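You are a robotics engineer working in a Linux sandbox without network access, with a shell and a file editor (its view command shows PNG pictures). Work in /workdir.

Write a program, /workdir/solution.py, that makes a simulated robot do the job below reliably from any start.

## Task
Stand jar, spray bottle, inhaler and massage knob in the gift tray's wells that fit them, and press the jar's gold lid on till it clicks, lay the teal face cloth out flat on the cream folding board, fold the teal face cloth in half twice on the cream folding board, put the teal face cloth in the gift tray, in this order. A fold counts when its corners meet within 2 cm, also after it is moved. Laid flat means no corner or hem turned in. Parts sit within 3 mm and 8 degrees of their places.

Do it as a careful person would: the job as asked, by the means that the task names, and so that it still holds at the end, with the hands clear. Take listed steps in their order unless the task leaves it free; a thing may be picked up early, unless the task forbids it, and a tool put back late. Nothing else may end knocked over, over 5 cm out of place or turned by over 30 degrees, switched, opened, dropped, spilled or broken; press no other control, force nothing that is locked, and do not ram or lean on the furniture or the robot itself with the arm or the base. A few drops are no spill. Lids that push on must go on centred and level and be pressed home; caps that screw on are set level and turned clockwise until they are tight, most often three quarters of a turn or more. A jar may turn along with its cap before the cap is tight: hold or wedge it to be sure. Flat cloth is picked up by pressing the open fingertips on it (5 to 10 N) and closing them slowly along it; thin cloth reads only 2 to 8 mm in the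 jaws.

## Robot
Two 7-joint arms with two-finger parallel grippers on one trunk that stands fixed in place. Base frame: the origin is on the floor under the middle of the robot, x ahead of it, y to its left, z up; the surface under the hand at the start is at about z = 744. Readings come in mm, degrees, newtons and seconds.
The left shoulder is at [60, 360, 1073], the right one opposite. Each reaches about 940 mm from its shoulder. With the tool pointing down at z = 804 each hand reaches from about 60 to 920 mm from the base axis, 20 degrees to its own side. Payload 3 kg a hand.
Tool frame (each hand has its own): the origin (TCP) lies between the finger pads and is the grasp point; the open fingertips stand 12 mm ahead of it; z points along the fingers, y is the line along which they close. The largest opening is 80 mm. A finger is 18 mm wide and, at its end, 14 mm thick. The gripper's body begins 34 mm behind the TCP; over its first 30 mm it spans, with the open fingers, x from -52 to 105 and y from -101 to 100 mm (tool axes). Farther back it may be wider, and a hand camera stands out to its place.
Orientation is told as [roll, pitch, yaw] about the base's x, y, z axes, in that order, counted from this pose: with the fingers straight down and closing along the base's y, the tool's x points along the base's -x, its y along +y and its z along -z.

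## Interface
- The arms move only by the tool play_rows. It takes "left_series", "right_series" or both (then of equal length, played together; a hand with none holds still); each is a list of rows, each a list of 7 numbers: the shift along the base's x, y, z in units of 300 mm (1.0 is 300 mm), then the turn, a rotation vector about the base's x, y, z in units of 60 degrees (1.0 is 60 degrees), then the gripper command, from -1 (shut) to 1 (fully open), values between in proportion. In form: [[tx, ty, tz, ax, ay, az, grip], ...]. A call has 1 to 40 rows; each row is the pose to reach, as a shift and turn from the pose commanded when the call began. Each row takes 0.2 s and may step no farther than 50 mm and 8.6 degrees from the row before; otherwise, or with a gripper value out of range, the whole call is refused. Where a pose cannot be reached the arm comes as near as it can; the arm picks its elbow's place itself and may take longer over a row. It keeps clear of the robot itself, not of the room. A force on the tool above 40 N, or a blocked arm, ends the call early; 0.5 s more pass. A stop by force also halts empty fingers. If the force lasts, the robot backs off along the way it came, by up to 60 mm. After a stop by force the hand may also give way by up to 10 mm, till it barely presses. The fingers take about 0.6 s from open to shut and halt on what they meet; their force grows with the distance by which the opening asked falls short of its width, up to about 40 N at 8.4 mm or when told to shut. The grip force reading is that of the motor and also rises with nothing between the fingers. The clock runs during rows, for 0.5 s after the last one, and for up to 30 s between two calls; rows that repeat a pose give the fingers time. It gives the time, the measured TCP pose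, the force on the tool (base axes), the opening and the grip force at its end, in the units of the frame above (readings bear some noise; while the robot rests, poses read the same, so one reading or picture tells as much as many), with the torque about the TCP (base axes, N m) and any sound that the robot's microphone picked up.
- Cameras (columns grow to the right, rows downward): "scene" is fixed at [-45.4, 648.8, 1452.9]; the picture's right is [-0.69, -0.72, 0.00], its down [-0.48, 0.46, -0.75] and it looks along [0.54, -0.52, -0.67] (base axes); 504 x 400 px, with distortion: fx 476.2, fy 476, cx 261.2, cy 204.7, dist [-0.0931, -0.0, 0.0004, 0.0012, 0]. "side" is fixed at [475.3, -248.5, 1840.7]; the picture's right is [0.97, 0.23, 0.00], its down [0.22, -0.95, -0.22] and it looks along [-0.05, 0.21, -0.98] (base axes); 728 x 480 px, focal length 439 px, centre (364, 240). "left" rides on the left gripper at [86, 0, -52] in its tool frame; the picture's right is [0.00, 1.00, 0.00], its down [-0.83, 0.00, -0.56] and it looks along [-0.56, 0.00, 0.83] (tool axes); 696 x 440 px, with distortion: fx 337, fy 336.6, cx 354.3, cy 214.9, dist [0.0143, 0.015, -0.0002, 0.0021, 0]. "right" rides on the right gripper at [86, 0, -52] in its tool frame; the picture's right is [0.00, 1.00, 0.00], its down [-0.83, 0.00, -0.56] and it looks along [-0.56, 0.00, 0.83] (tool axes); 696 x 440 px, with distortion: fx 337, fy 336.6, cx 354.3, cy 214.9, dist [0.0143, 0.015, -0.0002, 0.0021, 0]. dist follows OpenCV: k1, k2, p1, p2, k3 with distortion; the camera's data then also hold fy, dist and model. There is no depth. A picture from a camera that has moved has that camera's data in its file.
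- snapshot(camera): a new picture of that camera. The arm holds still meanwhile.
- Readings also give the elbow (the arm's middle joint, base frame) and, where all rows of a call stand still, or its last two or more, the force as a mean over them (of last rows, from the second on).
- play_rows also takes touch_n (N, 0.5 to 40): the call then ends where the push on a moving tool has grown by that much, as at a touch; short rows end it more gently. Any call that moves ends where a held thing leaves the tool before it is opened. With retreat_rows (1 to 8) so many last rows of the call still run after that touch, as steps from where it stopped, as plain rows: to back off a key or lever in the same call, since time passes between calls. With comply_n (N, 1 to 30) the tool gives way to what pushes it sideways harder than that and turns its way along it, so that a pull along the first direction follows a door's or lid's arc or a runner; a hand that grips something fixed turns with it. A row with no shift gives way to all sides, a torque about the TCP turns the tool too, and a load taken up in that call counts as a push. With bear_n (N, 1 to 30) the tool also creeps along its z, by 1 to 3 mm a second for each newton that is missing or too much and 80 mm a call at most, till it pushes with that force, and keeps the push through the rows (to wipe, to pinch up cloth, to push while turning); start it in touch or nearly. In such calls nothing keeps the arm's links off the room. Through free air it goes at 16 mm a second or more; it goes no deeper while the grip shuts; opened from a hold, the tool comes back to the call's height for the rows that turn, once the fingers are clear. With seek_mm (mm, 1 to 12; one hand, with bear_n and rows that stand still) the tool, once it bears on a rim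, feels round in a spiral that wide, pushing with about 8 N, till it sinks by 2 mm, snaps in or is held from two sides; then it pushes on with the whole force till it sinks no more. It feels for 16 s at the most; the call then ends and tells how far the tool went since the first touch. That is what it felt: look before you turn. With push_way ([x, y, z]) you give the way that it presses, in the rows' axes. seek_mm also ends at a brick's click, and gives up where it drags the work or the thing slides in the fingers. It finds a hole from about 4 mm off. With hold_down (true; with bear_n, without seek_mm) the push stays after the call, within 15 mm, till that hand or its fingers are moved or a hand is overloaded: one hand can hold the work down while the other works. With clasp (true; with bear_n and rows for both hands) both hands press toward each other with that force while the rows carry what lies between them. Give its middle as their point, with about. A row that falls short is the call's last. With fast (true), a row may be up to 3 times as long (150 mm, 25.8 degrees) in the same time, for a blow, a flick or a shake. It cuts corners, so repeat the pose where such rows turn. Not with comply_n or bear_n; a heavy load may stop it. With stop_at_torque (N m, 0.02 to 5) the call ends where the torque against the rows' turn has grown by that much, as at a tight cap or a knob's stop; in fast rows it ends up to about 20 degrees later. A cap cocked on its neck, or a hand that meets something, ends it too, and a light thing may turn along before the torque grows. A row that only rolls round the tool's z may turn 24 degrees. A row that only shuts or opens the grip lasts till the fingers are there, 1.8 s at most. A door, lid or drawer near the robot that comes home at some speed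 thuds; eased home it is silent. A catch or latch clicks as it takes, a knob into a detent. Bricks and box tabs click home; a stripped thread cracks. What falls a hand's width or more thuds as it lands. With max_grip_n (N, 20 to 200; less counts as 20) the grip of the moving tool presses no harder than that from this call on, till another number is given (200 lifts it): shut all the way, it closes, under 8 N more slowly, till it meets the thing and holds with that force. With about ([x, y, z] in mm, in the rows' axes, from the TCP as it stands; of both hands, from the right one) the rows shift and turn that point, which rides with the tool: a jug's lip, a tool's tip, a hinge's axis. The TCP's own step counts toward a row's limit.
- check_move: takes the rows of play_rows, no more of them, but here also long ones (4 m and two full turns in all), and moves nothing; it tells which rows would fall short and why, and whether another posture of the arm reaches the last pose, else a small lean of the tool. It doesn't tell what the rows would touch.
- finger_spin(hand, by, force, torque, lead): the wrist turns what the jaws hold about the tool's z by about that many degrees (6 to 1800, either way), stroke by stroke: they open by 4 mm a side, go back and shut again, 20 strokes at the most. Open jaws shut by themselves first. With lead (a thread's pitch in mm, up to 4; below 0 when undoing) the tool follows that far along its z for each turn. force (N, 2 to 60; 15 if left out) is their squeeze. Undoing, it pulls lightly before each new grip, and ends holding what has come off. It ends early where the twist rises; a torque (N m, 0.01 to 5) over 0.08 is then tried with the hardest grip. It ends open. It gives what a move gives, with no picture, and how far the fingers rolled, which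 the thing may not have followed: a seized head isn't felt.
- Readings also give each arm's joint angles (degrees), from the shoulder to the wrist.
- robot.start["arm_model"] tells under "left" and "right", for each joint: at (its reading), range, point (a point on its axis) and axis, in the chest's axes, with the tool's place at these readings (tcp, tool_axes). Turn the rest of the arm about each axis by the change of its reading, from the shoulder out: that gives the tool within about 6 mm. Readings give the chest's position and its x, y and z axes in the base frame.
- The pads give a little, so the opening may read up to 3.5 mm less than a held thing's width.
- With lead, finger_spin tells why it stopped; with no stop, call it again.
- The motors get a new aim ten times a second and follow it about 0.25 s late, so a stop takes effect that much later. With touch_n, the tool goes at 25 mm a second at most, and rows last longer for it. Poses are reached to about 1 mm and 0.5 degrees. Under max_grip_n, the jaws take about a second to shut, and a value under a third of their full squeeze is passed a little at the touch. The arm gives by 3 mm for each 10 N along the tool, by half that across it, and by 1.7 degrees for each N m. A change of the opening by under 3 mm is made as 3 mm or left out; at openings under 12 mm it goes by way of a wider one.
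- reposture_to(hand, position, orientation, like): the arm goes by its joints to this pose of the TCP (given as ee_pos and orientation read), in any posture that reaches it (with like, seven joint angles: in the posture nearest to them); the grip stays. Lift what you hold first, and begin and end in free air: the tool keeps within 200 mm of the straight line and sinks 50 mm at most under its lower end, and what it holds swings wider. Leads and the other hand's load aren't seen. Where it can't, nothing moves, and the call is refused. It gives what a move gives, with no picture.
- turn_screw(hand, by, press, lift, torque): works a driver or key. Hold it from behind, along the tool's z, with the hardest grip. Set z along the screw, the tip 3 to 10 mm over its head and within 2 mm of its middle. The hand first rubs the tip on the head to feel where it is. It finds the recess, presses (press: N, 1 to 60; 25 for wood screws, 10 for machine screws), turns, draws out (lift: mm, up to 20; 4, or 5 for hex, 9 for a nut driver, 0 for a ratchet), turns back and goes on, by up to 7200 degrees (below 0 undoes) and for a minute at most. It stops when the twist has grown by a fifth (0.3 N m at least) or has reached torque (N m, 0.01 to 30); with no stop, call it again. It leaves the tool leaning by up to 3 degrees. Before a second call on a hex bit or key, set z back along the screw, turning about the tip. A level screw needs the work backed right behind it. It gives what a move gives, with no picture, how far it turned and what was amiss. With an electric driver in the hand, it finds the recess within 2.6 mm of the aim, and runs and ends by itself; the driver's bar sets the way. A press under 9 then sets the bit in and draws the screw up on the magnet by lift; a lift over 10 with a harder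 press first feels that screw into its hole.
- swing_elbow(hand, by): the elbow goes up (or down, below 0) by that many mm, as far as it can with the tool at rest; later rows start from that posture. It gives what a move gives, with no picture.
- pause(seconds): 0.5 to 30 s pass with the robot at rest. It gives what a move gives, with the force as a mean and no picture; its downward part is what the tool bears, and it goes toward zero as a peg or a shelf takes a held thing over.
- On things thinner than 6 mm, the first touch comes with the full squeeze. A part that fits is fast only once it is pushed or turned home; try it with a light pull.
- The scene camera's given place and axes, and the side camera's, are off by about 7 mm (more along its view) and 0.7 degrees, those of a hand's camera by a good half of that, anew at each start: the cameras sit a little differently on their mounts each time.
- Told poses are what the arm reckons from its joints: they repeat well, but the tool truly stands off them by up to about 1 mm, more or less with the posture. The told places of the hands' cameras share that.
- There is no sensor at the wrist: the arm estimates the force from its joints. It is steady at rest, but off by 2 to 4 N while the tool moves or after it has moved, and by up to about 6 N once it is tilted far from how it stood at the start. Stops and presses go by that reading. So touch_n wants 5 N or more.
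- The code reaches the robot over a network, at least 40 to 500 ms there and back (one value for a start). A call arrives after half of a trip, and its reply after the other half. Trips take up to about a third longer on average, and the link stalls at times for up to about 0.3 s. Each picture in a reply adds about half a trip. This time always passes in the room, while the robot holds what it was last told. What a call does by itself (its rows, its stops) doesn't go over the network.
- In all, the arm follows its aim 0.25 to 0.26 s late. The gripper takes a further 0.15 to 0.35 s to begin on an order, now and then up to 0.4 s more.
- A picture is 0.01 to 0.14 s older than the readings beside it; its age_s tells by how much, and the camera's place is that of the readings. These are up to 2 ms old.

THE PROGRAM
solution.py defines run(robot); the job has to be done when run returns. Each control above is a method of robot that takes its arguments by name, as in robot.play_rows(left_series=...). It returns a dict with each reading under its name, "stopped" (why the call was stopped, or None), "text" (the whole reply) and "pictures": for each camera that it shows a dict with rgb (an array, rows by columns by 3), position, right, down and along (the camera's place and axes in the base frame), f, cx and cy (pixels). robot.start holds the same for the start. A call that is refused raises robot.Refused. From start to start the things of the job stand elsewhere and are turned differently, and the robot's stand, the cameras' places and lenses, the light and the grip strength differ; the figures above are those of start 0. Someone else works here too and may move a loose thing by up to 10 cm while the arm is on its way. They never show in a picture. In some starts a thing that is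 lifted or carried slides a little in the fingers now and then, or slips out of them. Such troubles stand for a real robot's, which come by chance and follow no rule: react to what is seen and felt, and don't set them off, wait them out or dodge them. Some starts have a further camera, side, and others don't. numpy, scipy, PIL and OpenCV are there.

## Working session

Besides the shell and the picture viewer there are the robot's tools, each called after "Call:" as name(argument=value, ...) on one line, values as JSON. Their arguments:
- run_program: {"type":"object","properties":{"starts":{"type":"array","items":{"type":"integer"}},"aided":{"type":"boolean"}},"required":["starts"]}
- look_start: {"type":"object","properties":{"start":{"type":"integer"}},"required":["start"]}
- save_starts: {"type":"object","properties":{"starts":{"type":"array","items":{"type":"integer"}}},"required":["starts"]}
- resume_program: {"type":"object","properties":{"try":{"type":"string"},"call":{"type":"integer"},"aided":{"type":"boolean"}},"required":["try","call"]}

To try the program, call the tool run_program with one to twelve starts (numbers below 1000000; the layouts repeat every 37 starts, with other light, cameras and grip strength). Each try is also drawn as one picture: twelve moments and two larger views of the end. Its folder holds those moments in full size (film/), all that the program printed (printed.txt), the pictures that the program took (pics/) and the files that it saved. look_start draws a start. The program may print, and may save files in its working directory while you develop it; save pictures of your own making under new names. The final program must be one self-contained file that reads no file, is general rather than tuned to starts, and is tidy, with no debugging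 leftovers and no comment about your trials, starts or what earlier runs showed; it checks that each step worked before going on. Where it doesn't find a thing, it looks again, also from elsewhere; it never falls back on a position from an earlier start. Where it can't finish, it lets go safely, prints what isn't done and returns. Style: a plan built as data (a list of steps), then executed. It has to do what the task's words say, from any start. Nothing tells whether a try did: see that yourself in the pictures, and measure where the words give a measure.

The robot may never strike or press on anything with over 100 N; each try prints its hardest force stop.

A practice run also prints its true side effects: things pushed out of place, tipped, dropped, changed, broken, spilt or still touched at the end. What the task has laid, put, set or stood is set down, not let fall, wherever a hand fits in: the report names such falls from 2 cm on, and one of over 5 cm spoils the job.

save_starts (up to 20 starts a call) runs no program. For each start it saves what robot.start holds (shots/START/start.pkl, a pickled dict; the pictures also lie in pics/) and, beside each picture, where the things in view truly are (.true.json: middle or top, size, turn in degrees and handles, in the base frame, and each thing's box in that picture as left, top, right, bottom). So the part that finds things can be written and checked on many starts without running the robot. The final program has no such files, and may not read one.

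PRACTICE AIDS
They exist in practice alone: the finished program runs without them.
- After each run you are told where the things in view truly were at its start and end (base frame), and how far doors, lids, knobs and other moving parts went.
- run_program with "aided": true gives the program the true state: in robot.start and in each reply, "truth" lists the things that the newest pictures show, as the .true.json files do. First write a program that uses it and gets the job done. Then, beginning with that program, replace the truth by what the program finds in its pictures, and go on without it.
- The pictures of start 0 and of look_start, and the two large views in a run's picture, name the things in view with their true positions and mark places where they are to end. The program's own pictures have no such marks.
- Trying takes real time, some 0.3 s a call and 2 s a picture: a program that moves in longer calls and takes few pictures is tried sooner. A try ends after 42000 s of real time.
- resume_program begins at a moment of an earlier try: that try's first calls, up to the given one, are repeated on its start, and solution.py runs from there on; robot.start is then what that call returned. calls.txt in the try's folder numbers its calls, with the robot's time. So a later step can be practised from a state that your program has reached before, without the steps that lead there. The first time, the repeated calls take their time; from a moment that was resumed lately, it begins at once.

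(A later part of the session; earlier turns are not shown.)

```bash
cd /workdir; diff -r scratch/src_bak36 src; cat tools/build.sh
```

```text
diff -r scratch/src_bak36/30_things.py src/30_things.py
234c234
<              for angle, step in ((0, 360), (45, 30), (90, 15), (135, 60), (180, 360)) for yaw in range(0, 360, step)]
---
>              for angle, step in ((0, 360), (45, 30), (90, 15), (135, 60), (158, 45), (180, 360)) for yaw in range(0, 360, step)]
280c280,281
<         return (sum(edges) + tinted + bonus if min(edges) > 0.6 and sum(edges) > 1.4 and tinted > 0.3 else 0), fitted
---
>         likely = min(edges) > 0.6 and sum(edges) > 1.4 and tinted > 0.3 and thing.bottom(fitted) > TABLE_Z - 8
>         return likely * (sum(edges) + tinted + bonus), fitted
diff -r scratch/src_bak36/40_arms.py src/40_arms.py
19c19
<                        *(at_height(52 * ring(12), z) for z in (-110, -150, -200))])
---
>                        *(at_height(radius * ring(12), z) for radius, z in ((52, -110), (52, -150), (52, -200), (32, -290)))])
diff -r scratch/src_bak36/50_room.py src/50_room.py
131c131,134
<         point = stance.p + (height if tilt(stance) < 120 else thing.height - height) * axis
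---
>         if tilt(stance) > 120:
>             height = thing.height - height
>             widths = thing.width_at(height) + np.array([0, GRIP_SLACK])
>         point = stance.p + height * axis
diff -r scratch/src_bak36/70_fold.py src/70_fold.py
6a7
> RESERVE = 3.0       # in the tray they are to lie closer by this much, less a millimetre for each setback
11a13
> STRICTER_AHEAD = (1.5, 1.0)     # so a miss ahead weighs more in it than one to the side
333c335,336
<         return has_sides(box, HALF) and all(scatter(self.see_tips(box, corner)) < MEETING_ONCE for corner in (1, 2))
---
>         return has_sides(box, HALF) and all(scatter([tip * STRICTER_AHEAD for tip in self.see_tips(box, corner)]) < MEETING_ONCE
>                                             for corner in (1, 2))
384c387
<         """Slide the cloth against the wall that its corners face, till the shortest layer has come up with the others."""
---
>         """Slide the cloth against the walls that its corners face, till the shortest layers have come up with the others."""
386,387c389,390
<         before = self.see_stack(box)
<         if not len(before):
---
>         tips = self.see_stack(box)
>         if not len(tips):
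389,400c392,403
<         facing = self.side * unit(box[2] - box[1])
<         change = wrap(tray.yaw - heading(facing), 90)
<         out = spin(change) @ facing
<         wall = (tray.point(COMPARTMENT) - box.mean(0)) @ out + COMPARTMENT_HALF[0]
<         tip_gaps, edge_gaps = (wall - (points - box.mean(0)) @ facing for points in (before, box))
<         self.slide(box, min(tip_gaps.max() - 2, edge_gaps.min() + MOST_BUCKLE) * out, change)
<         after = self.see_stack(self.cloth.box(self.ahead)) if self.see_stowed(12) else []
<         if not len(after):
<             return False
<         sideways = max(np.ptp(before @ across(facing)), np.ptp(after @ across(out)))
<         log('EVEN', round(change), tip_gaps, edge_gaps.min().round(), 'M', round(scatter(before)), 'u', np.ptp(after @ out).round(1), 'v', sideways.round(1)) #DBG
<         return math.hypot(0.8 * np.ptp(after @ out), sideways) < MEETING_TWICE
---
>         lengthwise, sideways = self.side * unit(box[2] - box[1]), unit(box[1] - box[0])
>         change, shift = wrap(tray.yaw - heading(lengthwise), 90), np.zeros(2)
>         for facing, tolerance in ((lengthwise, 0), (sideways, 11)):
>             out = spin(change) @ facing
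>             wall = (tray.point(COMPARTMENT) - box.mean(0)) @ out + COMPARTMENT_HALF[0]
>             tip_gaps, edge_gaps = (wall - (points - box.mean(0)) @ facing for points in (tips, box))
>             log('gaps', tip_gaps, edge_gaps.min()) #DBG
>             if np.ptp(tip_gaps) > tolerance:
>                 shift += min(tip_gaps.max() - 2, edge_gaps.min() + MOST_BUCKLE) * out
>         self.slide(box, shift, change)
>         limit = MEETING_TWICE - max(RESERVE - self.setbacks, 0)
>         return self.see_stowed(12) and scatter(self.see_stack(self.cloth.box(self.ahead))) < limit
diff -r scratch/src_bak36/90_run.py src/90_run.py
17c17
<         Step("even out its edges against the tray's wall", Folder.even_out, back=4),
---
>         Step("even out its edges against the tray's walls", Folder.even_out, back=4),
#!/bin/bash
# build.sh final | build.sh [extra files]
cd /workdir
if [ "$1" = final ]; then cat src/*.py | grep -v '#DBG$' > solution.py; else cat src/*.py dev/debug.py "$@" > solution.py; fi
python3 -c "import ast;ast.parse(open('/workdir/solution.py').read())" && python3 -c "
import sys;sys.path.insert(0,'/workdir');import solution" && wc -l solution.py
python3 -m pyflakes solution.py 2>/dev/null | head
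```

```bash
cd /workdir; cat src/35_cloth.py; cat src/90_run.py
```

```text
# ---------------------------------------------------------------- the cloth

CLOTH_SIDE = 296.0
CLOTH_Z = 748.0
STRIPE = (18.0, 30.0)       # from the striped hem
TIP_ROUNDING = 7.0
CORNER_INSET = 14.0         # a pinch lies this far along the hem from its corner

Pinch = namedtuple("Pinch", "edge inward")      # a point of the outline, and the direction into the cloth


class Corner(namedtuple("Corner", "tip hems")):
    """A free corner, with the directions of its striped hem and of its plain one."""

    def pinch(self, hem):
        return Pinch(self.tip + CORNER_INSET * self.hems[hem], self.hems[1 - hem])


def corner_parts(hems, step):
    """The patches round a corner with these hems, as weights: two of teal, one of the stripe, two beside the cloth."""
    half = round(48 / step)
    offsets = np.stack(np.meshgrid(*[np.arange(-half, half + 1) * step] * 2, indexing="ij"), -1)
    along, inward = np.moveaxis(offsets @ hems.T, -1, 0)
    near = (along > 3) & (along < 24)
    parts = (near & (inward > 3) & (inward < STRIPE[0] - 3), near & (inward > STRIPE[1] + 3) & (inward < STRIPE[1] + 9),
             near & (inward > STRIPE[0] + 3) & (inward < STRIPE[1] - 3),
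             (along > -8) & (along < -2.5) & (inward > -6) & (inward < 32),
             (inward > -8) & (inward < -2.5) & (along > -6) & (along < 24))
    return [np.float32(part / part.sum()) for part in parts]


class Cloth:
    """The cloth as a picture shows it from above."""

    def __init__(self, plan, teal, shape):
        self.plan, self.teal, self.shape = plan, teal, shape
        contour = max(cv2.findContours(shape.astype(np.uint8), cv2.RETR_EXTERNAL, cv2.CHAIN_APPROX_NONE)[0], key=len)
        self.outline = ndimage.gaussian_filter1d(plan.place(contour[:, 0, ::-1]), 1.5, axis=0, mode="wrap")
        self.area = shape.sum() * plan.step ** 2
        self.middle = plan.grid[shape].mean(0)
        self.whole = not (ndimage.binary_dilation(shape, iterations=4) & ~plan.seen).any()

    def corners(self):
        """The corners that lie free, known by their right angle and the end of a stripe."""
        rows, columns = (slice(max(c.min() - 35, 0), c.max() + 35) for c in np.nonzero(self.shape))
        shapes = [np.array([direction(a), side * across(direction(a))]) for a in range(0, 360, 6) for side in (-1, 1)]
        beside = self.plan.seen & ~self.shape
        maps = [np.float32(m[rows, columns]) for m in (self.teal, self.teal, self.shape & ~self.teal, beside, beside)]
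        scores = np.array([np.prod([cv2.filter2D(m, -1, part, borderType=cv2.BORDER_CONSTANT)
                                    for m, part in zip(maps, corner_parts(hems, self.plan.step))], 0) for hems in shapes])
        found = []
        for _ in range(6):
            best, row, column = np.unravel_index(scores.argmax(), scores.shape)
            if scores[best, row, column] < 0.85:
                break
            top, left = max(row - 12, 0), max(column - 12, 0)
            window = scores[:, top:row + 13, left:column + 13]
            alike, down, right = np.nonzero(window > scores[best, row, column] - 0.04)
            tip = self.plan.place([rows.start + top + down.mean(), columns.start + left + right.mean()])
            found.append(Corner(tip, np.array([unit(hem) for hem in np.mean([shapes[k] for k in alike], 0)])))
            window[:] = 0
        return found

    def covers(self, points):
        return self.plan.read(self.shape.astype(np.float32), points) > 0.5

    def pinch_near(self, xy):
        """The pinch at the point of the outline that is nearest to xy."""
        edge = self.outline[np.linalg.norm(self.outline - xy, axis=1).argmin()]
        around = edge + 25 * ring(36)
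        return Pinch(edge, unit((around[self.covers(around)] - edge).sum(0)))

    def bulges(self):
        """Pinches where the outline juts out, the sharpest first."""
        filled = self.covers(self.outline[:, None] + 30 * ring(36)).mean(1) - np.linalg.norm(self.outline - self.middle, axis=1) / 1500
        peaks = np.nonzero(filled == ndimage.minimum_filter1d(filled, 45, mode="wrap"))[0]
        return [self.pinch_near(self.outline[k]) for k in sorted(peaks, key=lambda k: filled[k])]

    def ends(self):
        """Pinches at the two points of the outline that lie farthest apart."""
        points = self.outline[::3]
        lengths = np.linalg.norm(points[:, None] - points, axis=-1)
        return [self.pinch_near(points[k]) for k in np.unravel_index(lengths.argmax(), lengths.shape)]

    def hem_run(self, corner, hem):
        """How far one of a corner's hems runs on in the open, about straight."""
        for length in range(30, 140, 5):
            point = corner.tip + length * corner.hems[hem]
            pinch = self.pinch_near(point)
            if dist(pinch.edge, point) > 3 + 0.1 * length or pinch.inward @ corner.hems[1 - hem] < 0.85:
                break
        return length

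    def box(self, ahead):
        """The corners of the smallest rectangle round the cloth: near right, far right, far left, near left."""
        points = cv2.boxPoints(cv2.minAreaRect(self.outline.astype(np.float32))).astype(float)
        along = max((unit(b - a) for a, b in zip(points, np.roll(points, 1, 0))), key=lambda side: side @ ahead)
        return np.array([max(points, key=lambda p: p @ (x * along + y * across(along))) for x, y in ((-1, -1), (1, -1), (1, 1), (-1, 1))])

    def square(self):
        """The tips of the four corners, ordered as those of the box, if the cloth lies flat; else None."""
        if len(self.corners) != 4:
            return None
        tips = np.array([min((corner.tip for corner in self.corners), key=lambda tip: dist(tip, p)) for p in self.box((1, 0))])
        sides = np.linalg.norm(tips - np.roll(tips, 1, 0), axis=1)
        diagonals = np.linalg.norm(tips[:2] - tips[2:], axis=1) / math.sqrt(2)
        inside = tips + 12 * np.array([unit(tips.mean(0) - tip) for tip in tips])
        filled = self.covers(np.linspace(inside, np.roll(inside, 1, 0), 40)).all()
        return tips if filled and min(*sides, *diagonals) > CLOTH_SIDE - 16 else None

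    def blocks(self):
        """Columns as high as the cloth may be heaped."""
        depth = ndimage.distance_transform_edt(self.shape)[::20, ::20] * self.plan.step
        highest = 80 if self.area < 0.4 * CLOTH_SIDE ** 2 else 40
        return [Block(*xy, 0, 0, 0, 20, TABLE_Z + min(25 + 1.3 * d, highest), True)
                for xy, d in zip(self.plan.grid[::20, ::20][depth > 6], depth[depth > 6])]


def sight_cloth(view, low, high, least=2500):
    """The largest patch of the cloth that the view shows between these bounds, or None."""
    plan = Plan(view, low, high, CLOTH_Z, 1.5)
    teal = ndimage.binary_opening((likeness(plan.colour, *TEAL) > 0.3) & plan.seen, iterations=1)
    labels, count = ndimage.label(ndimage.binary_fill_holes(cv2.morphologyEx(teal.astype(np.uint8), cv2.MORPH_CLOSE, disc(8))))
    areas = np.bincount(labels.ravel(), minlength=2)[1:] * plan.step ** 2
    return Cloth(plan, teal, labels == areas.argmax() + 1) if areas.max() > least else None


def layer_tips(view, box, corner, z):
    """The tips of the layers at this corner of a folded cloth's box; none if they don't lie orderly.

    The outline shows the tips that stick out, and the end of the stripe that of the top layer.
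    """
    tip = box[corner]
    outward = np.array([unit(tip - box[corner - 1]), unit(tip - box[(corner + 1) % 4])])
    plan = Plan(view, tip - 150, tip + 150, z, 0.75)
    near = (np.abs((tip - plan.grid) @ outward.T - 45) < 60).all(-1)
    teal = ndimage.binary_opening((likeness(plan.colour, *TEAL) > 0.3) & plan.seen, iterations=2)
    if (teal & near).sum() < 4000:
        return []
    level = plan.colour[..., 2]
    pale = (cv2.morphologyEx(teal.astype(np.uint8), cv2.MORPH_CLOSE, disc(13)) > 0) & (level > np.median(level[teal]) + 0.3)
    even = ndimage.gaussian_gradient_magnitude(level, 1.0) < 0.022
    labels, count = ndimage.label(ndimage.binary_opening(pale & even & near & ~teal, iterations=2))
    if not count:
        return []
    stripe = plan.grid[labels == np.bincount(labels.ravel())[1:].argmax() + 1]
    along = np.linalg.svd(stripe - stripe.mean(0), full_matrices=False)[2][0]
    along, aside = sorted((way * np.sign(way @ outward.sum(0)) for way in (along, across(along))), key=lambda way: -abs(way @ along))
    reach = stripe @ along
    tips = [stripe[reach > reach.max() - 8].mean(0) + 3.5 * along + (np.mean(STRIPE) + 3) * aside]
    points = plan.grid[teal & near]
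    for way in (direction(15) @ outward, direction(75) @ outward):
        tips.append(points[(points @ way).argmax()] + TIP_ROUNDING * (outward.sum(0) - way))
    log('tips', np.ptp(reach), *tips) #DBG
    return tips


def scatter(tips):
    return max((dist(a, b) for a, b in itertools.combinations(tips, 2)), default=math.inf)


# ---------------------------------------------------------------- the plan

# An action returns whether it worked. If it did not, the work goes on from `back` steps earlier.
Step = namedtuple("Step", "words action arguments back", defaults=((), 0))

PLAN = [Step("find the board, the tray and the things", Folder.survey),
        *(Step(f"stand the {thing.name} in its well", Folder.pack, (thing,)) for thing in (JAR, BOTTLE, INHALER, KNOB)),
        Step("set the gold lid on the jar", Folder.pack, (LID,)),
        Step("press the lid till it clicks", Folder.press_lid, back=1),
        Step("check the things in the tray", Folder.check_things, back=5),
        Step("lay the face cloth out flat on the board", Folder.lay_flat),
        Step("fold the face cloth in half", Folder.fold_once, back=1),
        Step("fold it in half again", Folder.fold_again, back=2),
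        Step("put it in the gift tray", Folder.stow, back=3),
        Step("even out its edges against the tray's walls", Folder.even_out, back=4),
        Step("check the things in the tray once more", Folder.check_things, back=11)]
MOST_SETBACKS = 14
PATIENCE = 3000.0       # seconds after which a step that fails is not tried again


def run(robot):
    worker, number = Folder(robot), 0
    while number < len(PLAN):
        step = PLAN[number]
        try:
            worked = step.action(worker, *step.arguments)
        except Exception as trouble:
            print(f"Could not {step.words}: {trouble}")
            worked = False
            worker.empty_hands()
        number += 1 if worked else -step.back
        worker.setbacks += not worked
        if not worked and (worker.setbacks > MOST_SETBACKS or worker.arms.reading["clock"] > PATIENCE):
            print("Not done:", "; ".join(step.words for step in PLAN[number:]))
            break
    if worker.room:
        for hand in HANDS:
            worker.park(hand)
```

```bash
cd /workdir; cat src/20_view.py; cat scratch/t132.py; cat scratch/t133.py
```

```text
# ---------------------------------------------------------------- pictures

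def colour_of(rgb):
    """Per pixel the logarithms of red to green, of blue to green and of the brightness."""
    r, g, b = np.moveaxis(np.log(rgb.astype(np.float32) + 8), -1, 0)
    return np.stack([r - g, b - g, (r + g + b) / 3], -1)


def likeness(colour, tint, spread):
    """1 where a colour has this tint, falling to 0 away from it."""
    return np.exp(-0.5 * (((colour[..., :2] - np.float32(tint)) / np.float32(spread)) ** 2).sum(-1))


class View:
    """A picture of a hand's camera. Once that is calibrated, colours are told against the board's cream."""

    def __init__(self, picture, hand_pose, opening):
        self.rgb = np.ascontiguousarray(picture["rgb"], np.uint8)
        self.colour = cv2.GaussianBlur(colour_of(self.rgb), (0, 0), 0.7)
        self.hand = hand_pose
        u, _, vt = np.linalg.svd(np.array([picture[k] for k in ("right", "down", "along")], float).T)
        self.told = Pose(np.array(picture["position"], float), u @ vt)
        self.place, self.axes = self.told
        self.lens = np.array([[picture["f"], 0, picture["cx"]],
                              [0, picture.get("fy", picture["f"]), picture["cy"]], [0, 0, 1.0]])
        self.distortion = np.array(picture.get("dist", [0] * 5), float)
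        self.opening = opening
        self.hide_fingers(6.0)

    def correct(self, mount):
        """Correct the camera's nominal mount by a shift and a turn in its own axes."""
        self.place = self.tool_point(CAMERA_SPOT) + self.told.R @ mount[:3]
        self.axes = self.told.R @ Rotation.from_rotvec(np.radians(mount[3:])).as_matrix()

    def tool_point(self, point):
        return self.hand.p + point @ self.hand.R.T

    def project(self, points):
        points = np.asarray(points, float)
        c = (points.reshape(-1, 3) - self.place) @ self.axes
        x, y = np.clip(c[:, :2] / np.maximum(c[:, 2:], 0.01), -1.6, 1.6).T
        k1, k2, p1, p2, k3 = self.distortion
        r2 = x * x + y * y
        gain = 1 + r2 * (k1 + r2 * (k2 + r2 * k3))
        u = x * gain + 2 * p1 * x * y + p2 * (r2 + 2 * x * x)
        v = y * gain + p1 * (r2 + 2 * y * y) + 2 * p2 * x * y
        pixels = np.column_stack([u, v]) * np.diag(self.lens)[:2] + self.lens[:2, 2]
        return pixels.reshape(points.shape[:-1] + (2,))

    def rays(self, pixels):
        flat = cv2.undistortPoints(np.asarray(pixels, float).reshape(-1, 1, 2), self.lens, self.distortion)
        return np.column_stack([flat.reshape(-1, 2), np.ones(len(flat))]) @ self.axes.T

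    def on_plane(self, pixels, z):
        """Where the rays through these pixels meet the height z."""
        rays = self.rays(pixels)
        return self.place[:2] + rays[:, :2] * ((z - self.place[2]) / np.minimum(rays[:, 2:], -1e-3))

    def slopes(self):
        """Per pixel the gradients of the colour, scaled to about 1 at a clear edge."""
        colour = self.colour * np.float32([1.5, 1.5, 1])
        gradients = np.dstack([ndimage.gaussian_filter(colour, (1.2, 1.2, 0), order=order) for order in ((0, 1, 0), (1, 0, 0))])
        return gradients / np.sqrt((gradients ** 2).sum(-1, keepdims=True) + 0.02 ** 2)

    def grain(self):
        """Per pixel the direction across the edge, as a vector at twice its angle."""
        u, v = self.slopes[..., :3], self.slopes[..., 3:]
        return np.dstack([(u * u - v * v).sum(-1), 2 * (u * v).sum(-1)])

    def pixel_size(self, point):
        return dist(point, self.place) / self.lens[0, 0]

    def sample(self, points, image=None):
        """The colours at a 2-D array of points, and where these are in plain sight."""
        pixels = self.project(points).astype(np.float32)
        u, v = pixels[..., 0], pixels[..., 1]
        values = cv2.remap(self.colour if image is None else image, u, v, cv2.INTER_LINEAR)
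        hidden = cv2.remap(self.hidden, u, v, cv2.INTER_NEAREST, borderMode=cv2.BORDER_CONSTANT, borderValue=1)
        return values, hidden == 0

    @contextlib.contextmanager
    def without(self, stances):
        """Meanwhile the picture does not count where these things cover it."""
        before = self.hidden.copy()
        for thing, stance in stances.items():
            thing.shadow(self, stance, self.hidden)
        yield
        self.hidden = before

    def hide_fingers(self, margin):
        self.hidden = np.ones(self.rgb.shape[:2], np.uint8)
        self.hidden[2:-2, 2:-2] = 0
        sections = ((-margin, FINGERTIP + margin), (14 + margin, FINGERTIP + margin), (-margin, -30), (32, -30))
        for side in (-1, 1):
            corners = np.array([[x, side * (self.opening / 2 + y), z] for x in (-9 - margin, 9 + margin) for y, z in sections])
            hull = cv2.convexHull(np.round(self.project(self.tool_point(corners))).astype(np.int32))
            cv2.fillConvexPoly(self.hidden, hull, 1)


class Plan:
    """A view redrawn from above at one height: rows run along x, columns along y."""

    def __init__(self, view, low, high, z, step=1.0):
        self.low, self.step = np.array(low, float), step
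        self.grid = np.stack(np.meshgrid(np.arange(low[0], high[0], step), np.arange(low[1], high[1], step),
                                         indexing="ij"), -1)
        self.colour, self.seen = view.sample(at_height(self.grid, z))

    def cell(self, xy):
        return (np.asarray(xy, float) - self.low) / self.step

    def place(self, cell):
        return self.low + np.asarray(cell, float) * self.step

    def read(self, image, xy):
        return ndimage.map_coordinates(image, np.moveaxis(self.cell(xy), -1, 0), order=1, mode="constant")


def find_edges(view, points, outward, reach, least):
    """From each point look along `outward` for the steepest fall in brightness.

    Returns the pixels of these edges and which of the points have a clear one.
    """
    offsets = np.linspace(-reach, reach, 49)
    values, seen = view.sample(points[:, None] + outward[:, None] * offsets[:, None], view.rgb.astype(np.float32))
    level = values.mean(-1)
    fall = -ndimage.gaussian_filter1d(level, 1.5, axis=1, order=1, mode="nearest")
    fall[~ndimage.minimum_filter1d(seen, 11, axis=1)] = 0
    best = np.clip(fall.argmax(1), 1, len(offsets) - 2)
    rows = np.arange(len(points))
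    before, peak, after = (fall[rows, best + k] for k in (-1, 0, 1))
    fine = np.clip(0.5 * (before - after) / np.minimum(before - 2 * peak + after, -1e-6), -1, 1)
    offset = (best + fine) * (offsets[1] - offsets[0]) - reach
    inner, outer = level[rows, np.maximum(best - 5, 0)], level[rows, np.minimum(best + 5, len(offsets) - 1)]
    clear = (before > 0) & (after > 0) & (inner - outer > least * inner) & (np.abs(offset) < 0.9 * reach)
    return view.project(points + outward * offset[:, None]), clear


# ---------------------------------------------------------------- the board and the cameras' mounts

def find_board(views):
    """The middle of the bright square, roughly, or None."""
    step, total = 3.0, 0.0
    half = round(BOARD_HALF / step)
    for view in views:
        plan = Plan(view, (100, -600), (1150, 950), BOARD_Z, step)
        clear = ndimage.minimum_filter(plan.seen, 7)
        sides = []
        for axis in (0, 1):
            rise = np.where(clear, ndimage.gaussian_filter1d(plan.colour[..., 2], 1.5, axis=axis, order=1), 0)
            line = ndimage.uniform_filter1d(rise.clip(-0.04, 0.04), 2 * half, axis=1 - axis) / 0.04
            sides += [np.roll(line, half, axis), -np.roll(line, -half, axis)]
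        total = np.maximum(total, np.array(sides))
    score = total.sum(0) + 2 * total.min(0)
    best = np.unravel_index(score.argmax(), score.shape)
    return plan.place(best) if score[best] > 2.0 else None


def board_edges(view, board, reach):
    """Pixels on the board's rim, and the outward direction (degrees from the board's x) of their side."""
    angles = np.repeat([0, 90, 180, 270], 30)
    normals = np.array([direction(board[2] + a) for a in angles])
    along = np.tile(np.linspace(-0.94, 0.94, 30), 4)[:, None] * (normals @ spin(-90))
    points = at_height(board[:2] + BOARD_HALF * (normals + along), BOARD_Z)
    pixels, clear = find_edges(view, points, at_height(normals, 0), reach, 0.08)
    clear &= (normals @ (view.place[:2] - board[:2])) < BOARD_HALF + 20      # no side face in sight
    return pixels[clear], angles[clear]


def find_pads(views):
    """The middles (pixels) of the open fingers' dark pads, which stay put from picture to picture, or None."""
    level = np.median([view.colour[..., 2] for view in views], 0).astype(np.float32)
    found = []
    for side in (-1, 1):
        u, v = np.round(views[0].project(views[0].tool_point(PAD_SPOT * (1, side, 1)))).astype(int)
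        left, top = max(u - 90, 0), v - 100
        window = level[top:v + 100, left:u + 90]
        smooth = cv2.blur(window, (25, 25))
        seed = np.unravel_index(smooth.argmin(), smooth.shape)
        dark = window < (smooth[seed] + np.percentile(window, 60)) / 2
        labels = ndimage.label(cv2.morphologyEx(dark.astype(np.uint8), cv2.MORPH_OPEN, disc(4)))[0]
        rows, columns = np.nonzero((labels == labels[seed]) & (labels > 0))
        if not 2500 < len(rows) < 9000:
            return None
        found.append([left + columns.mean(), top + rows.mean()])
    return np.array(found)


class Camera:
    """A hand camera's mount and colour cast, fitted to its pictures of the board and of its own fingers."""

    def __init__(self, views, middle):
        pads = find_pads(views)
        expected = np.array([0, 0, 0, 0, 0, 0, *middle, 0, EDGE_BLOOM])
        doubt = np.array([3, 3, 6, 0.35, 0.35, 0.35, 20, 20, 0.5, 0.4])

        def misfit(values, edges):
            parts = [(values - expected) / doubt]
            for view, (pixels, angles) in zip(views, edges):
                view.correct(values[:6])
                if len(pixels):
                    a = np.radians(values[8] + angles)
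                    x, y = (view.on_plane(pixels, BOARD_Z) - values[6:8]).T
                    parts.append(x * np.cos(a) + y * np.sin(a) - BOARD_HALF - values[9])
                if pads is not None:
                    parts.append((view.project(view.tool_point(PAD_SPOT * [[1, -1, 1], [1, 1, 1]])) - pads).ravel() / 1.5)
            return np.concatenate(parts)

        values = expected
        for reach in (20.0, 8.0):
            edges = [board_edges(view, values[6:9], reach) for view in views]
            values = least_squares(misfit, values, args=(edges,), loss="soft_l1", f_scale=reach / 8, max_nfev=20).x
            left_over = np.abs(misfit(values, edges))
        self.mount, self.board = values[:6], values[6:8]
        self.fits = pads is not None and len(left_over) > 100 and np.median(left_over) < 0.8
        samples = [view.sample(at_height(self.board + 110 * ring(24), BOARD_Z)[None]) for view in views]
        self.cream = np.median(np.vstack([values[seen] for values, seen in samples]), 0)

    def adopt(self, view):
        view.correct(self.mount)
        view.colour -= self.cream
        view.hide_fingers(2.5)
        return view


# ---------------------------------------------------------------- the tray

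WOOD = (0.19, -0.26), (0.07, 0.09)      # a tint and its spread
TEAL = (-0.96, 0.08), (0.36, 0.22)


class Tray(namedtuple("Tray", "middle yaw")):
    def point(self, xy):
        return self.middle + np.asarray(xy, float)[..., :2] @ spin(self.yaw).T

    def local(self, xy):
        return (np.asarray(xy, float)[..., :2] - self.middle) @ spin(self.yaw)

    def covers(self, xy, margin=0.0):
        return bool((np.abs(self.local(xy)) < TRAY_HALF + margin).all())

    def well(self, name):
        return at_height(self.point(WELLS[name]), TRAY_FLOOR_Z)


def sight_tray(view, low, high):
    """The tray, roughly, by its brown compartment and rim around the pale insert, or None."""
    step = 4.0
    plan = Plan(view, low - 60, high + 60, INSERT_Z, step)
    on_table = ((plan.grid > low - 10) & (plan.grid < high + 10)).all(-1)
    brown = (likeness(plan.colour, *WOOD) > 0.2) & on_table & plan.seen
    if brown.sum() < 300:
        return None
    pale = (likeness(plan.colour, (0, 0), (0.06, 0.06)) > 0.3) & (plan.colour[..., 2] > np.median(plan.colour[brown, 2]) + 0.25)
    rows, columns = (slice(max(c.min() - 40, 0), c.max() + 40) for c in np.nonzero(brown))
    bare = plan.seen & (likeness(plan.colour, *TEAL) < 0.3)
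    maps = [((2.0 * m - 1) * bare)[rows, columns].astype(np.float32) for m in (brown, pale)]
    offsets = np.stack(np.meshgrid(*[np.arange(-48, 49) * step] * 2, indexing="ij"), -1)
    best = (1.0, None)
    for yaw in np.arange(-180, 180, 4.0):
        x, y = np.moveaxis(offsets @ spin(yaw), -1, 0)
        beyond = np.maximum(np.abs(x) - TRAY_HALF[0], np.abs(y) - TRAY_HALF[1])
        solid = np.all([np.hypot(x - u, y - v) > radius for u, v, radius in WELLS.values()], 0)
        insert = (y > INSERT_FROM) & (beyond < -5) & solid
        rim = (y > INSERT_FROM) & (beyond >= -5) & (beyond < 1)
        compartment, around = (y < INSERT_FROM - 4) & (beyond < 0), (beyond > 4) & (beyond < 24)
        patterns = (0.5 * (compartment / compartment.sum() - around / around.sum() + rim / rim.sum()),
                    0.7 * insert / insert.sum())
        score = sum(cv2.filter2D(m, -1, p.astype(np.float32), borderType=cv2.BORDER_CONSTANT) for m, p in zip(maps, patterns))
        if score.max() > best[0]:
            cell = np.unravel_index(score.argmax(), score.shape)
            best = score.max(), Tray(plan.place(np.add(cell, (rows.start, columns.start))), yaw)
    return best[1]


def fit_wells(view, tray, names):
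    """Fit the tray to the rims of these empty wells, the first of them above all. None if that one isn't seen."""
    wells = np.repeat([WELLS[name] for name in names], 36, 0)
    outward = np.tile(ring(36), (len(names), 1))
    weight = np.where(np.arange(len(wells)) < 36, 1.0, 0.5)
    for reach in (9.0, 5.0, 3.0):
        rims = at_height(tray.point(wells) + outward * wells[:, 2:], INSERT_Z)
        pixels, clear = find_edges(view, rims, at_height(-outward, 0), reach, 0.1)
        if clear.sum() < 12:
            return None
        rims, start = view.on_plane(pixels, INSERT_Z), tray

        def moved(change):
            turned = Tray(start.middle, start.yaw + change[2])
            return Tray(start.middle + change[:2] + start.point(wells[0]) - turned.point(wells[0]), turned.yaw)

        def gaps(change):
            return np.linalg.norm(rims - moved(change).point(wells), axis=1) - wells[:, 2]

        change = least_squares(lambda c: np.append((gaps(c) * weight)[clear], c[2] * 0.3), np.zeros(3),
                               loss="cauchy", f_scale=reach / 6, max_nfev=15).x
        tray, hits = moved(change), clear & (np.abs(gaps(change)) < 0.4 + view.pixel_size(tray.well(names[0])))
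    return tray if hits[:36].sum() >= 18 else None
import sys; sys.path.insert(0,'/workdir/tools')
from off import *
import itertools
D=[]
for d in sorted(glob.glob('/workdir/runs/04[48]_*')+glob.glob('/workdir/runs/054_*')):
    ns=[]; phase=None; box=None; slid=False
    try: L=looks(d)
    except Exception as e: continue
    for l in open(d+'/log.txt'):
        m=re.match(r'#(\d+) look',l)
        if m: ns.append(int(m[1]))
        m=re.match(r'> (fold_again|even_out|stow|fold_once)',l)
        if m: phase=m[1]; slid=False
        if l.startswith('> slide'): slid=True
        if l.startswith('box '):
            box=np.array([[float(x) for x in g.split()] for g in re.findall(r'\[([^\]]+)\]',l)]); nb=ns[-1]
        if l.startswith('stack') or l.startswith('inside'):
            try:
                hv,r=load(d,nb); room=Room(r['board']); cl=sight_cloth(hv,room.low-90,room.high+30)
                e=dict(run=os.path.basename(d),n=nb,kind=l.split()[0],phase=phase+('2' if slid else ''),box=box,eye=hv.place,outline=cl.outline,tray=r['tray'],side=r['extra']['side'])
                e['true']=np.array([t for t in r['truth'] if 'cloth' in t['name']][0]['own_corners'])
                e['foot']={}
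                for top in (760,764,768,772):
                    k=(hv.place[2]-top)/(hv.place[2]-CLOTH_Z); near,far=(hv.place[:2]+(cl.outline-hv.place[:2])*s for s in (k,1/k))
                    e['foot'][top]=np.vstack([near[cl.covers(near)],cl.outline[cl.covers(far)]])
                if e['kind']=='stack':
                    v,_=load(d,ns[-1]); e['tips']=np.array(layer_tips(v,box,1+(e['side']>0),BOARD_Z+17))
                D.append(e)
            except Exception as ex: print(d,nb,repr(ex)[:80])
pickle.dump(D,open('scratch/stacks.pkl','wb')); print(len(D))
import sys; sys.path.insert(0,'/workdir/tools')
from off import *
import itertools
D=pickle.load(open('scratch/stacks.pkl','rb'))
def H(c): return scatter([p[:2] for p in c])
for ph in ('fold_again','even_out','even_out2'):
    print(ph)
    for e in D:
        if e['kind']!='stack' or e['phase']!=ph or not len(e['tips']): continue
        box=e['box']; corner=1+(e['side']>0); a,o=unit(box[1]-box[0]),unit(box[corner]-box[3-corner])
        c=e['true'][e['true'][:,2].argsort()][:,:2]; t=e['tips']
        if H(c)>50: continue
        m=t.mean(0)@a
        hid=[(p[(box[corner]-p)@o<50]@a).min()+142-m for p in (e['outline'],e['foot'][764],e['foot'][772])]
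        print(' ',e['run'][2:3]+e['run'][-4:].replace('t','_'),'true %2.0f (s %2.0f o %2.0f)'%(H(c),np.ptp(c@a),np.ptp(c@o)),'seen %2.0f (s %2.0f o %2.0f)'%(scatter(list(t)),np.ptp(t@a),np.ptp(t@o)),'hid',np.round(hid).astype(int),'low2 %3.0f'%((c[:2]@a).min()-m),'tipsmin %3.0f'%((t@a).min()-m),'eye %4.0f'%((e['eye'][:2]-box.mean(0))@a))
print('inside')
for e in D:
    if e['kind']=='inside':
        tr=Tray(*e['tray']); r=[]
        for p in (e['outline'],e['foot'][764],e['foot'][772]):
            s=sorted(cv2.minAreaRect(p.astype(np.float32))[1]); r.append('%3.0f %3.0f in %3.0f'%(*s,(np.abs(tr.local(p)-COMPARTMENT)-COMPARTMENT_HALF).max()))
        if max(cv2.minAreaRect(e['outline'].astype(np.float32))[1])>168 or (np.abs(tr.local(e['outline'])-COMPARTMENT)-COMPARTMENT_HALF).max()>6 or min(cv2.minAreaRect(e['foot'][772].astype(np.float32))[1])<138: print(' ',e['run'][-3:],e['phase'],' | '.join(r),'true %.0f'%H(e['true']))
```

```bash
cd /workdir; cat src/10_head.py; cat src/60_job.py
```

```text
"""Pack a gift tray: four things into their wells, the lid onto the jar, and a face cloth
that is spread on the folding board, folded twice and laid into the tray's compartment.

Lengths are in mm, angles in degrees, all in the robot's base frame.
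"""
import contextlib
import functools
import itertools
import math
from collections import namedtuple

import cv2
import numpy as np
from scipy import ndimage
from scipy.optimize import least_squares
from scipy.spatial import cKDTree
from scipy.spatial.transform import Rotation

HANDS = ("left", "right")
OTHER = {"left": "right", "right": "left"}
SIDE = {"left": 1, "right": -1}
UP = np.array([0.0, 0.0, 1.0])

# Measures of the workplace, from the board's middle.
TABLE_Z = 740.0
BOARD_Z = 744.0
BOARD_HALF = 183.0
EDGE_BLOOM = 1.7                            # the bright board looks this much wider
TABLE_LOW, TABLE_HIGH = np.array([-220.0, -475.0]), np.array([220.0, 505.0])
WALL_X = 228.0
KEEP_OUT = (((-170, 605), (230, 1100), 1010), ((-450, 530), (-210, 1100), 830),
            ((15, -1000), (230, -495), 1010), ((-230, -1000), (15, -530), 830))

# Measures of the tray, in its own frame: x along the row of wells, y toward that row.
TRAY_HALF = np.array([103.0, 134.0])
TRAY_WALL = 4.0
TRAY_FLOOR_Z, INSERT_Z, RIM_Z = 744.0, 760.2, 770.0
INSERT_FROM = 65.0
COMPARTMENT, COMPARTMENT_HALF = np.array([0.0, -33.0]), np.array([98.0, 97.0])
WELLS = {"jar": (-69.8, 98.2, 22.5), "spray bottle": (-16.9, 98.2, 15.8),
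         "inhaler": (28.1, 98.2, 9.2), "massage knob": (72.1, 98.2, 12.7)}

# Measures of the robot; those of a hand are in its tool frame.
SHOULDER = {"left": np.array([60.0, 360.0, 1073.0]), "right": np.array([60.0, -360.0, 1073.0])}
UPPER_ARM, FOREARM, WRIST_OFFSET, WRIST_BACK = 326.6, 392.8, 88.0, 207.0
CAMERA_SPOT = np.array([86.0, 0.0, -52.0])
CAMERA_TILT = 34.0
PAD_SPOT = np.array([0.3, 44.8, 1.4])       # the middle of what the camera sees of an open finger's pad
FINGERTIP = 12.0

Pose = namedtuple("Pose", "p R")            # a place and axes (columns)


class Trouble(Exception):
    """A step cannot be completed."""


# ---------------------------------------------------------------- geometry

def first(option):
    return option[0]


def unit(v):
    v = np.asarray(v, float)
    return v / max(np.linalg.norm(v), 1e-9)


def dist(a, b):
    return float(np.linalg.norm(np.subtract(a, b)))


def at_height(xy, z):
    xy = np.asarray(xy, float)[..., :2]
    return np.concatenate([xy, np.full(xy.shape[:-1] + (1,), float(z))], -1)


def heading(v):
    return math.degrees(math.atan2(v[1], v[0]))


def direction(angle):
    return np.array([math.cos(math.radians(angle)), math.sin(math.radians(angle))])


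def across(v):
    return np.array([-v[1], v[0]])


def spin(angle):
    return np.column_stack([direction(angle), direction(angle + 90)])


def wrap(angle, period=360.0):
    return (angle + period / 2) % period - period / 2


def ring(n):
    a = np.arange(n) * 2 * math.pi / n
    return np.column_stack([np.cos(a), np.sin(a)])


def disc(radius):
    return cv2.getStructuringElement(cv2.MORPH_ELLIPSE, (2 * int(radius) + 1,) * 2)


def turn(axis, angle):
    return Rotation.from_rotvec(unit(axis) * math.radians(angle)).as_matrix()


def tool(yaw=0.0, pitch=0.0, roll=0.0):
    """The tool's axes for an orientation; a negative pitch points the fingers ahead."""
    return Rotation.from_euler("xyz", [roll, pitch, yaw], degrees=True).as_matrix() * [-1, 1, -1]


def angles_of(R):
    """Yaw, pitch and roll of the tool's axes."""
    return Rotation.from_matrix(R * [-1, 1, -1]).as_euler("xyz", degrees=True)[::-1]


def shifted(pose, by):
    return Pose(pose.p + by, pose.R)


def between(a, b, share):
    return Pose(a.p + (b.p - a.p) * share, tool(*(angles_of(a.R) * (1 - share) + angles_of(b.R) * share)))


def turn_between(a, b):
    """The turn from one pose to another, by a way that does not lead through the yaw of 180."""
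    return max(math.degrees(Rotation.from_matrix(b.R @ a.R.T).magnitude()), *np.abs(angles_of(b.R) - angles_of(a.R)))


def relative(frame, pose):
    return Pose((pose.p - frame.p) @ frame.R, frame.R.T @ pose.R)


def absolute(frame, pose):
    return Pose(frame.p + frame.R @ pose.p, frame.R @ pose.R)


def upright(p):
    return Pose(np.asarray(p, float), np.eye(3))


# ---------------------------------------------------------------- looking round and getting about

PARK = {"left": Pose(np.array([330.0, 560.0, 1100.0]), tool()), "right": Pose(np.array([330.0, -480.0, 1100.0]), tool())}
SURVEYS = (((480, 400), (480, -100)), ((420, 250), (420, -200)), ((560, 520), (560, 60)))
SURVEY_Z = 1130.0
LID_SEAT = 30.0         # the shut lid's rim above the jar's foot


class Worker:
    """The robot at its workplace."""

    def __init__(self, robot):
        self.arms = Arms(robot)
        self.room = None
        self.placed = set()
        self.load = None
        self.setbacks = 0

    def park(self, hand):
        if dist(self.arms.pose(hand).p, PARK[hand].p) > 30:
            self.follow(hand, PARK[hand], 80.0)

    def follow(self, hand, goal, opening, load=None, without=(), step=42.0):
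        """Go to the goal by a free path. Returns why the move was stopped, or None."""
        arms = self.arms
        for attempt in range(3):
            start = arms.pose(hand)
            path = self.room.path(hand, start, goal, max(opening, arms.width(hand)), load, without)
            if opening > arms.opening[hand] and path[0].p[2] > start.p[2] + 5:      # the jaws open once they are clear
                arms.go(hand, path.pop(0), step=step)
            stop = arms.go(hand, *path or [goal], opening=opening, step=step)
            if attempt == 0 and (stop == FELL_SHORT or arms.twisted(hand)):
                self.untwist(hand, goal)
            elif stop != FELL_SHORT:
                break
        return stop

    def untwist(self, hand, goal):
        """Bring the arm back to its usual posture, high over the goal and away from the wall."""
        def aloft(point):
            point = np.array([min(point[0], self.room.wall - 200), point[1], max(point[2], 1000)])
            reach = point[:2] - SHOULDER[hand][:2]
            return at_height(SHOULDER[hand][:2] + min(np.linalg.norm(reach), 680) * unit(reach), point[2])

        arms = self.arms
        for side_step in ((0, 0, 0), (0, 0, 0), (60, 0, 0), (20, SIDE[hand] * 60, 0), (30, 0, -20)):
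            here = shifted(arms.pose(hand), side_step)
            arms.go(hand, here, Pose(at_height(here.p, max(here.p[2], 900)), here.R), Pose(aloft(here.p), here.R))
            if arms.pose(hand).p[2] > 890:
                return arms.reposture(hand, aloft(goal.p), float(angles_of(goal.R)[0]))
            arms.raise_elbow(hand)

    def travel(self, hand, goal, opening=80.0, **options):
        self.park(OTHER[hand])
        return self.follow(hand, goal, opening, **options)

    def view_of(self, target, height, hands=HANDS, yaw=0.0, aslant=0.0):
        """A picture of the target by the first of these hands that gets there."""
        for hand in hands:
            pose = self.room.viewpoint(hand, target, height, yaw, aslant)
            if pose is not None:
                self.travel(hand, pose)
                return self.arms.look(hand)
        raise Trouble("no hand gets a view of the place")

    def nearest_hands(self, xy):
        return sorted(HANDS, key=lambda hand: dist(xy[:2], SHOULDER[hand][:2]))

    def survey(self):
        """Find the board, calibrate the hands' cameras on it, and find the tray and the things."""
        arms, views, middle = self.arms, {hand: [] for hand in HANDS}, None
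        for places in SURVEYS:
            arms.move({hand: [Pose(at_height(xy, SURVEY_Z), tool(0, 12))] for hand, xy in zip(HANDS, places)}, opening=80.0)
            for hand in HANDS:
                views[hand].append(arms.look(hand))
            middle = find_board(views["left"] + views["right"])
            if middle is not None:
                break
        else:
            raise Trouble("the folding board was not found")
        self.room = Room(middle)
        for hand, side in (("right", 1), ("left", -1)):
            for count, (height, yaw) in enumerate(((330, 0), (270, 55), (300, 25), (250, -30), (360, 10))):
                views[hand].append(self.view_of(at_height(middle, BOARD_Z), height, [hand], side * yaw))
                if count and (camera := Camera(views[hand], middle)).fits:
                    break
            else:
                raise Trouble(f"the {hand} hand's camera could not be calibrated")
            arms.cameras[hand] = camera
        self.room = Room(np.mean([camera.board for camera in arms.cameras.values()], 0))
        views = [arms.cameras[hand].adopt(view) for hand in ("right", "left") for view in views[hand]]
        if not any(map(self.note_tray, views)):
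            self.search(self.note_tray, (0, -330), "gift tray")
        for view in views:
            self.note_things(view)
        view = self.view_of(at_height(self.room.board + (-70, 340), TABLE_Z), 400)
        self.note_things(view)
        self.note_cloth(view)
        for thing in THINGS:
            if thing not in self.room.stances:
                self.search_thing(thing)
        return True

    def search(self, note, near, name):
        """Look over the table, beginning at that place, till `note` reports success with a picture."""
        spots = sorted(itertools.product((-90, 90), (-330, -110, 110, 350)), key=lambda spot: dist(spot, near))
        for yaw, spot in itertools.product((0, 40), [near, *spots]):
            target = at_height(self.room.board + spot, TABLE_Z)
            found = note(self.view_of(target, 300, self.nearest_hands(target), yaw))
            if found:
                return found
        raise Trouble(f"the {name} was not found")

    def search_thing(self, thing):
        """Find a thing that is not where it was, however it has come to lie."""
        last = self.room.stances.pop(thing, None)
        near = (0, 330) if last is None else np.clip(last.p[:2] - self.room.board, (-140, -400), (140, 430))
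        self.search(lambda view: self.examine(view, thing), near, thing.name)

    def examine(self, view, thing):
        """Follow up what looks like the thing in a picture with a second one. Returns whether it is the thing."""
        room, tried = self.room, []
        with self.hiding(view, thing):
            guesses = guess_stances(view, thing, room.floor_at)
            for middle in map(thing.middle, guesses):
                if len(tried) == 2 or any(dist(middle, other) < 30 for other in tried):
                    continue
                tried.append(middle)
                for yaw, aslant in sorted(((0, 0), (0, 28), (55, 28), (-55, 28)), key=lambda way: abs(
                        dist(unit(view.place - middle), unit([*-math.tan(math.radians(way[1])) * direction(way[0]), 1])) - 0.55))[:2]:
                    second = self.view_of(middle, 230, self.nearest_hands(middle), yaw, aslant)
                    with self.hiding(second, thing):
                        score, stance = max((triangulate([view, second], thing, guess) for guess in guesses), key=first)
                    log('examine', score, thing.middle(stance), tilt(stance), heading(stance.R[:, 2])) #DBG
                    if score:
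                        floor = room.floor_at(stance.p) or TABLE_Z
                        level = stands(stance) and abs(stance.p[2] - floor) < 6
                        room.stances[thing] = upright(at_height(thing.middle(stance), floor)) if level else stance
                        return True
        return False

    def hiding(self, view, thing):
        """Meanwhile the picture does not count where other things cover it from nearer by."""
        place = self.room.stances.get(thing)
        limit = math.inf if place is None else dist(place.p[:2], view.place[:2]) - 5
        return view.without({other: stance for other, stance in self.room.stances.items()
                             if dist(stance.p[:2], view.place[:2]) < limit and other is not thing and (thing, other) != (LID, JAR)})

    def note_things(self, view):
        for thing in THINGS:
            if thing not in self.placed and not (self.load and self.load.thing is thing):
                self.note_thing(view, thing)

    def note_thing(self, view, thing):
        """Update a loose thing's place from a picture. Returns whether that shows it."""
        room, stance = self.room, None
        last = room.stances.get(thing)
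        if last is not None:
            with self.hiding(view, thing):
                stance = confirm(view, thing, last, SLIDING if stands(last) else SWIVELLING)[1]
        if stance is None and (last is None or stands(last)):
            stance = find_standing(view, thing, lambda xy: None if room.tray.covers(xy, 15) else room.floor_at(xy))
        if stance is not None:
            room.stances[thing] = stance
        return stance is not None

    def note_cloth(self, view):
        """The cloth in a picture, or None; the hands will keep clear of it."""
        cloth = sight_cloth(view, self.room.low - 90, self.room.high + 30)
        if cloth:
            self.room.cloth = cloth.blocks()
        return cloth

    def note_tray(self, view, well=None):
        """Update the tray's place from a picture, most exactly at the given empty well. Returns whether that worked."""
        room = self.room
        tray = room.tray and self.fit_tray(view, room.tray, well)
        if tray is None:
            rough = sight_tray(view, room.low, room.high)
            tray = rough and self.fit_tray(view, rough, well)
        if tray is not None:
            room.tray = tray
            room.stances.update({thing: upright(self.place_of(thing)) for thing in self.placed})
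        return tray is not None

    def fit_tray(self, view, tray, well):
        """The tray near this place, by its empty wells or else by the things in it; or None."""
        taken = {thing: upright(tray.well(thing.name)) for thing in self.placed if thing.name in WELLS}
        empty = sorted(set(WELLS) - {thing.name for thing in taken}, key=lambda name: (name != well, -WELLS[name][2]))
        if empty:
            with view.without(taken):
                found = fit_wells(view, tray, empty)
            if found or well:
                return found
        if LID in self.placed:
            taken[LID] = shifted(taken.pop(JAR), LID_SEAT * UP)
        pairs = []
        for thing, stance in taken.items():
            fitted = fit_outline([view], thing, stance, reaches=(9.0, 5.0, 3.0, 2.0), lowest=INSERT_Z + 2)
            if edge_match(view, thing, fitted, INSERT_Z + 2) > 0.7:
                pairs.append((tray.local(stance.p), fitted.p[:2]))
        if len(pairs) < min(max(len(taken), 2), 3):
            return None
        wells, places = np.swapaxes(pairs, 0, 1)
        fit = least_squares(lambda v: (Tray(v[:2], v[2]).point(wells) - places).ravel(), [*tray.middle, tray.yaw])
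        log('tray by things', fit.x, fit.fun) #DBG
        return Tray(fit.x[:2], fit.x[2]) if np.abs(fit.fun).max() < 3 else None

    def place_of(self, thing):
        """Where the thing's foot is to end."""
        return self.room.tray.well(JAR.name) + LID_SEAT * UP if thing is LID else self.room.tray.well(thing.name)
```

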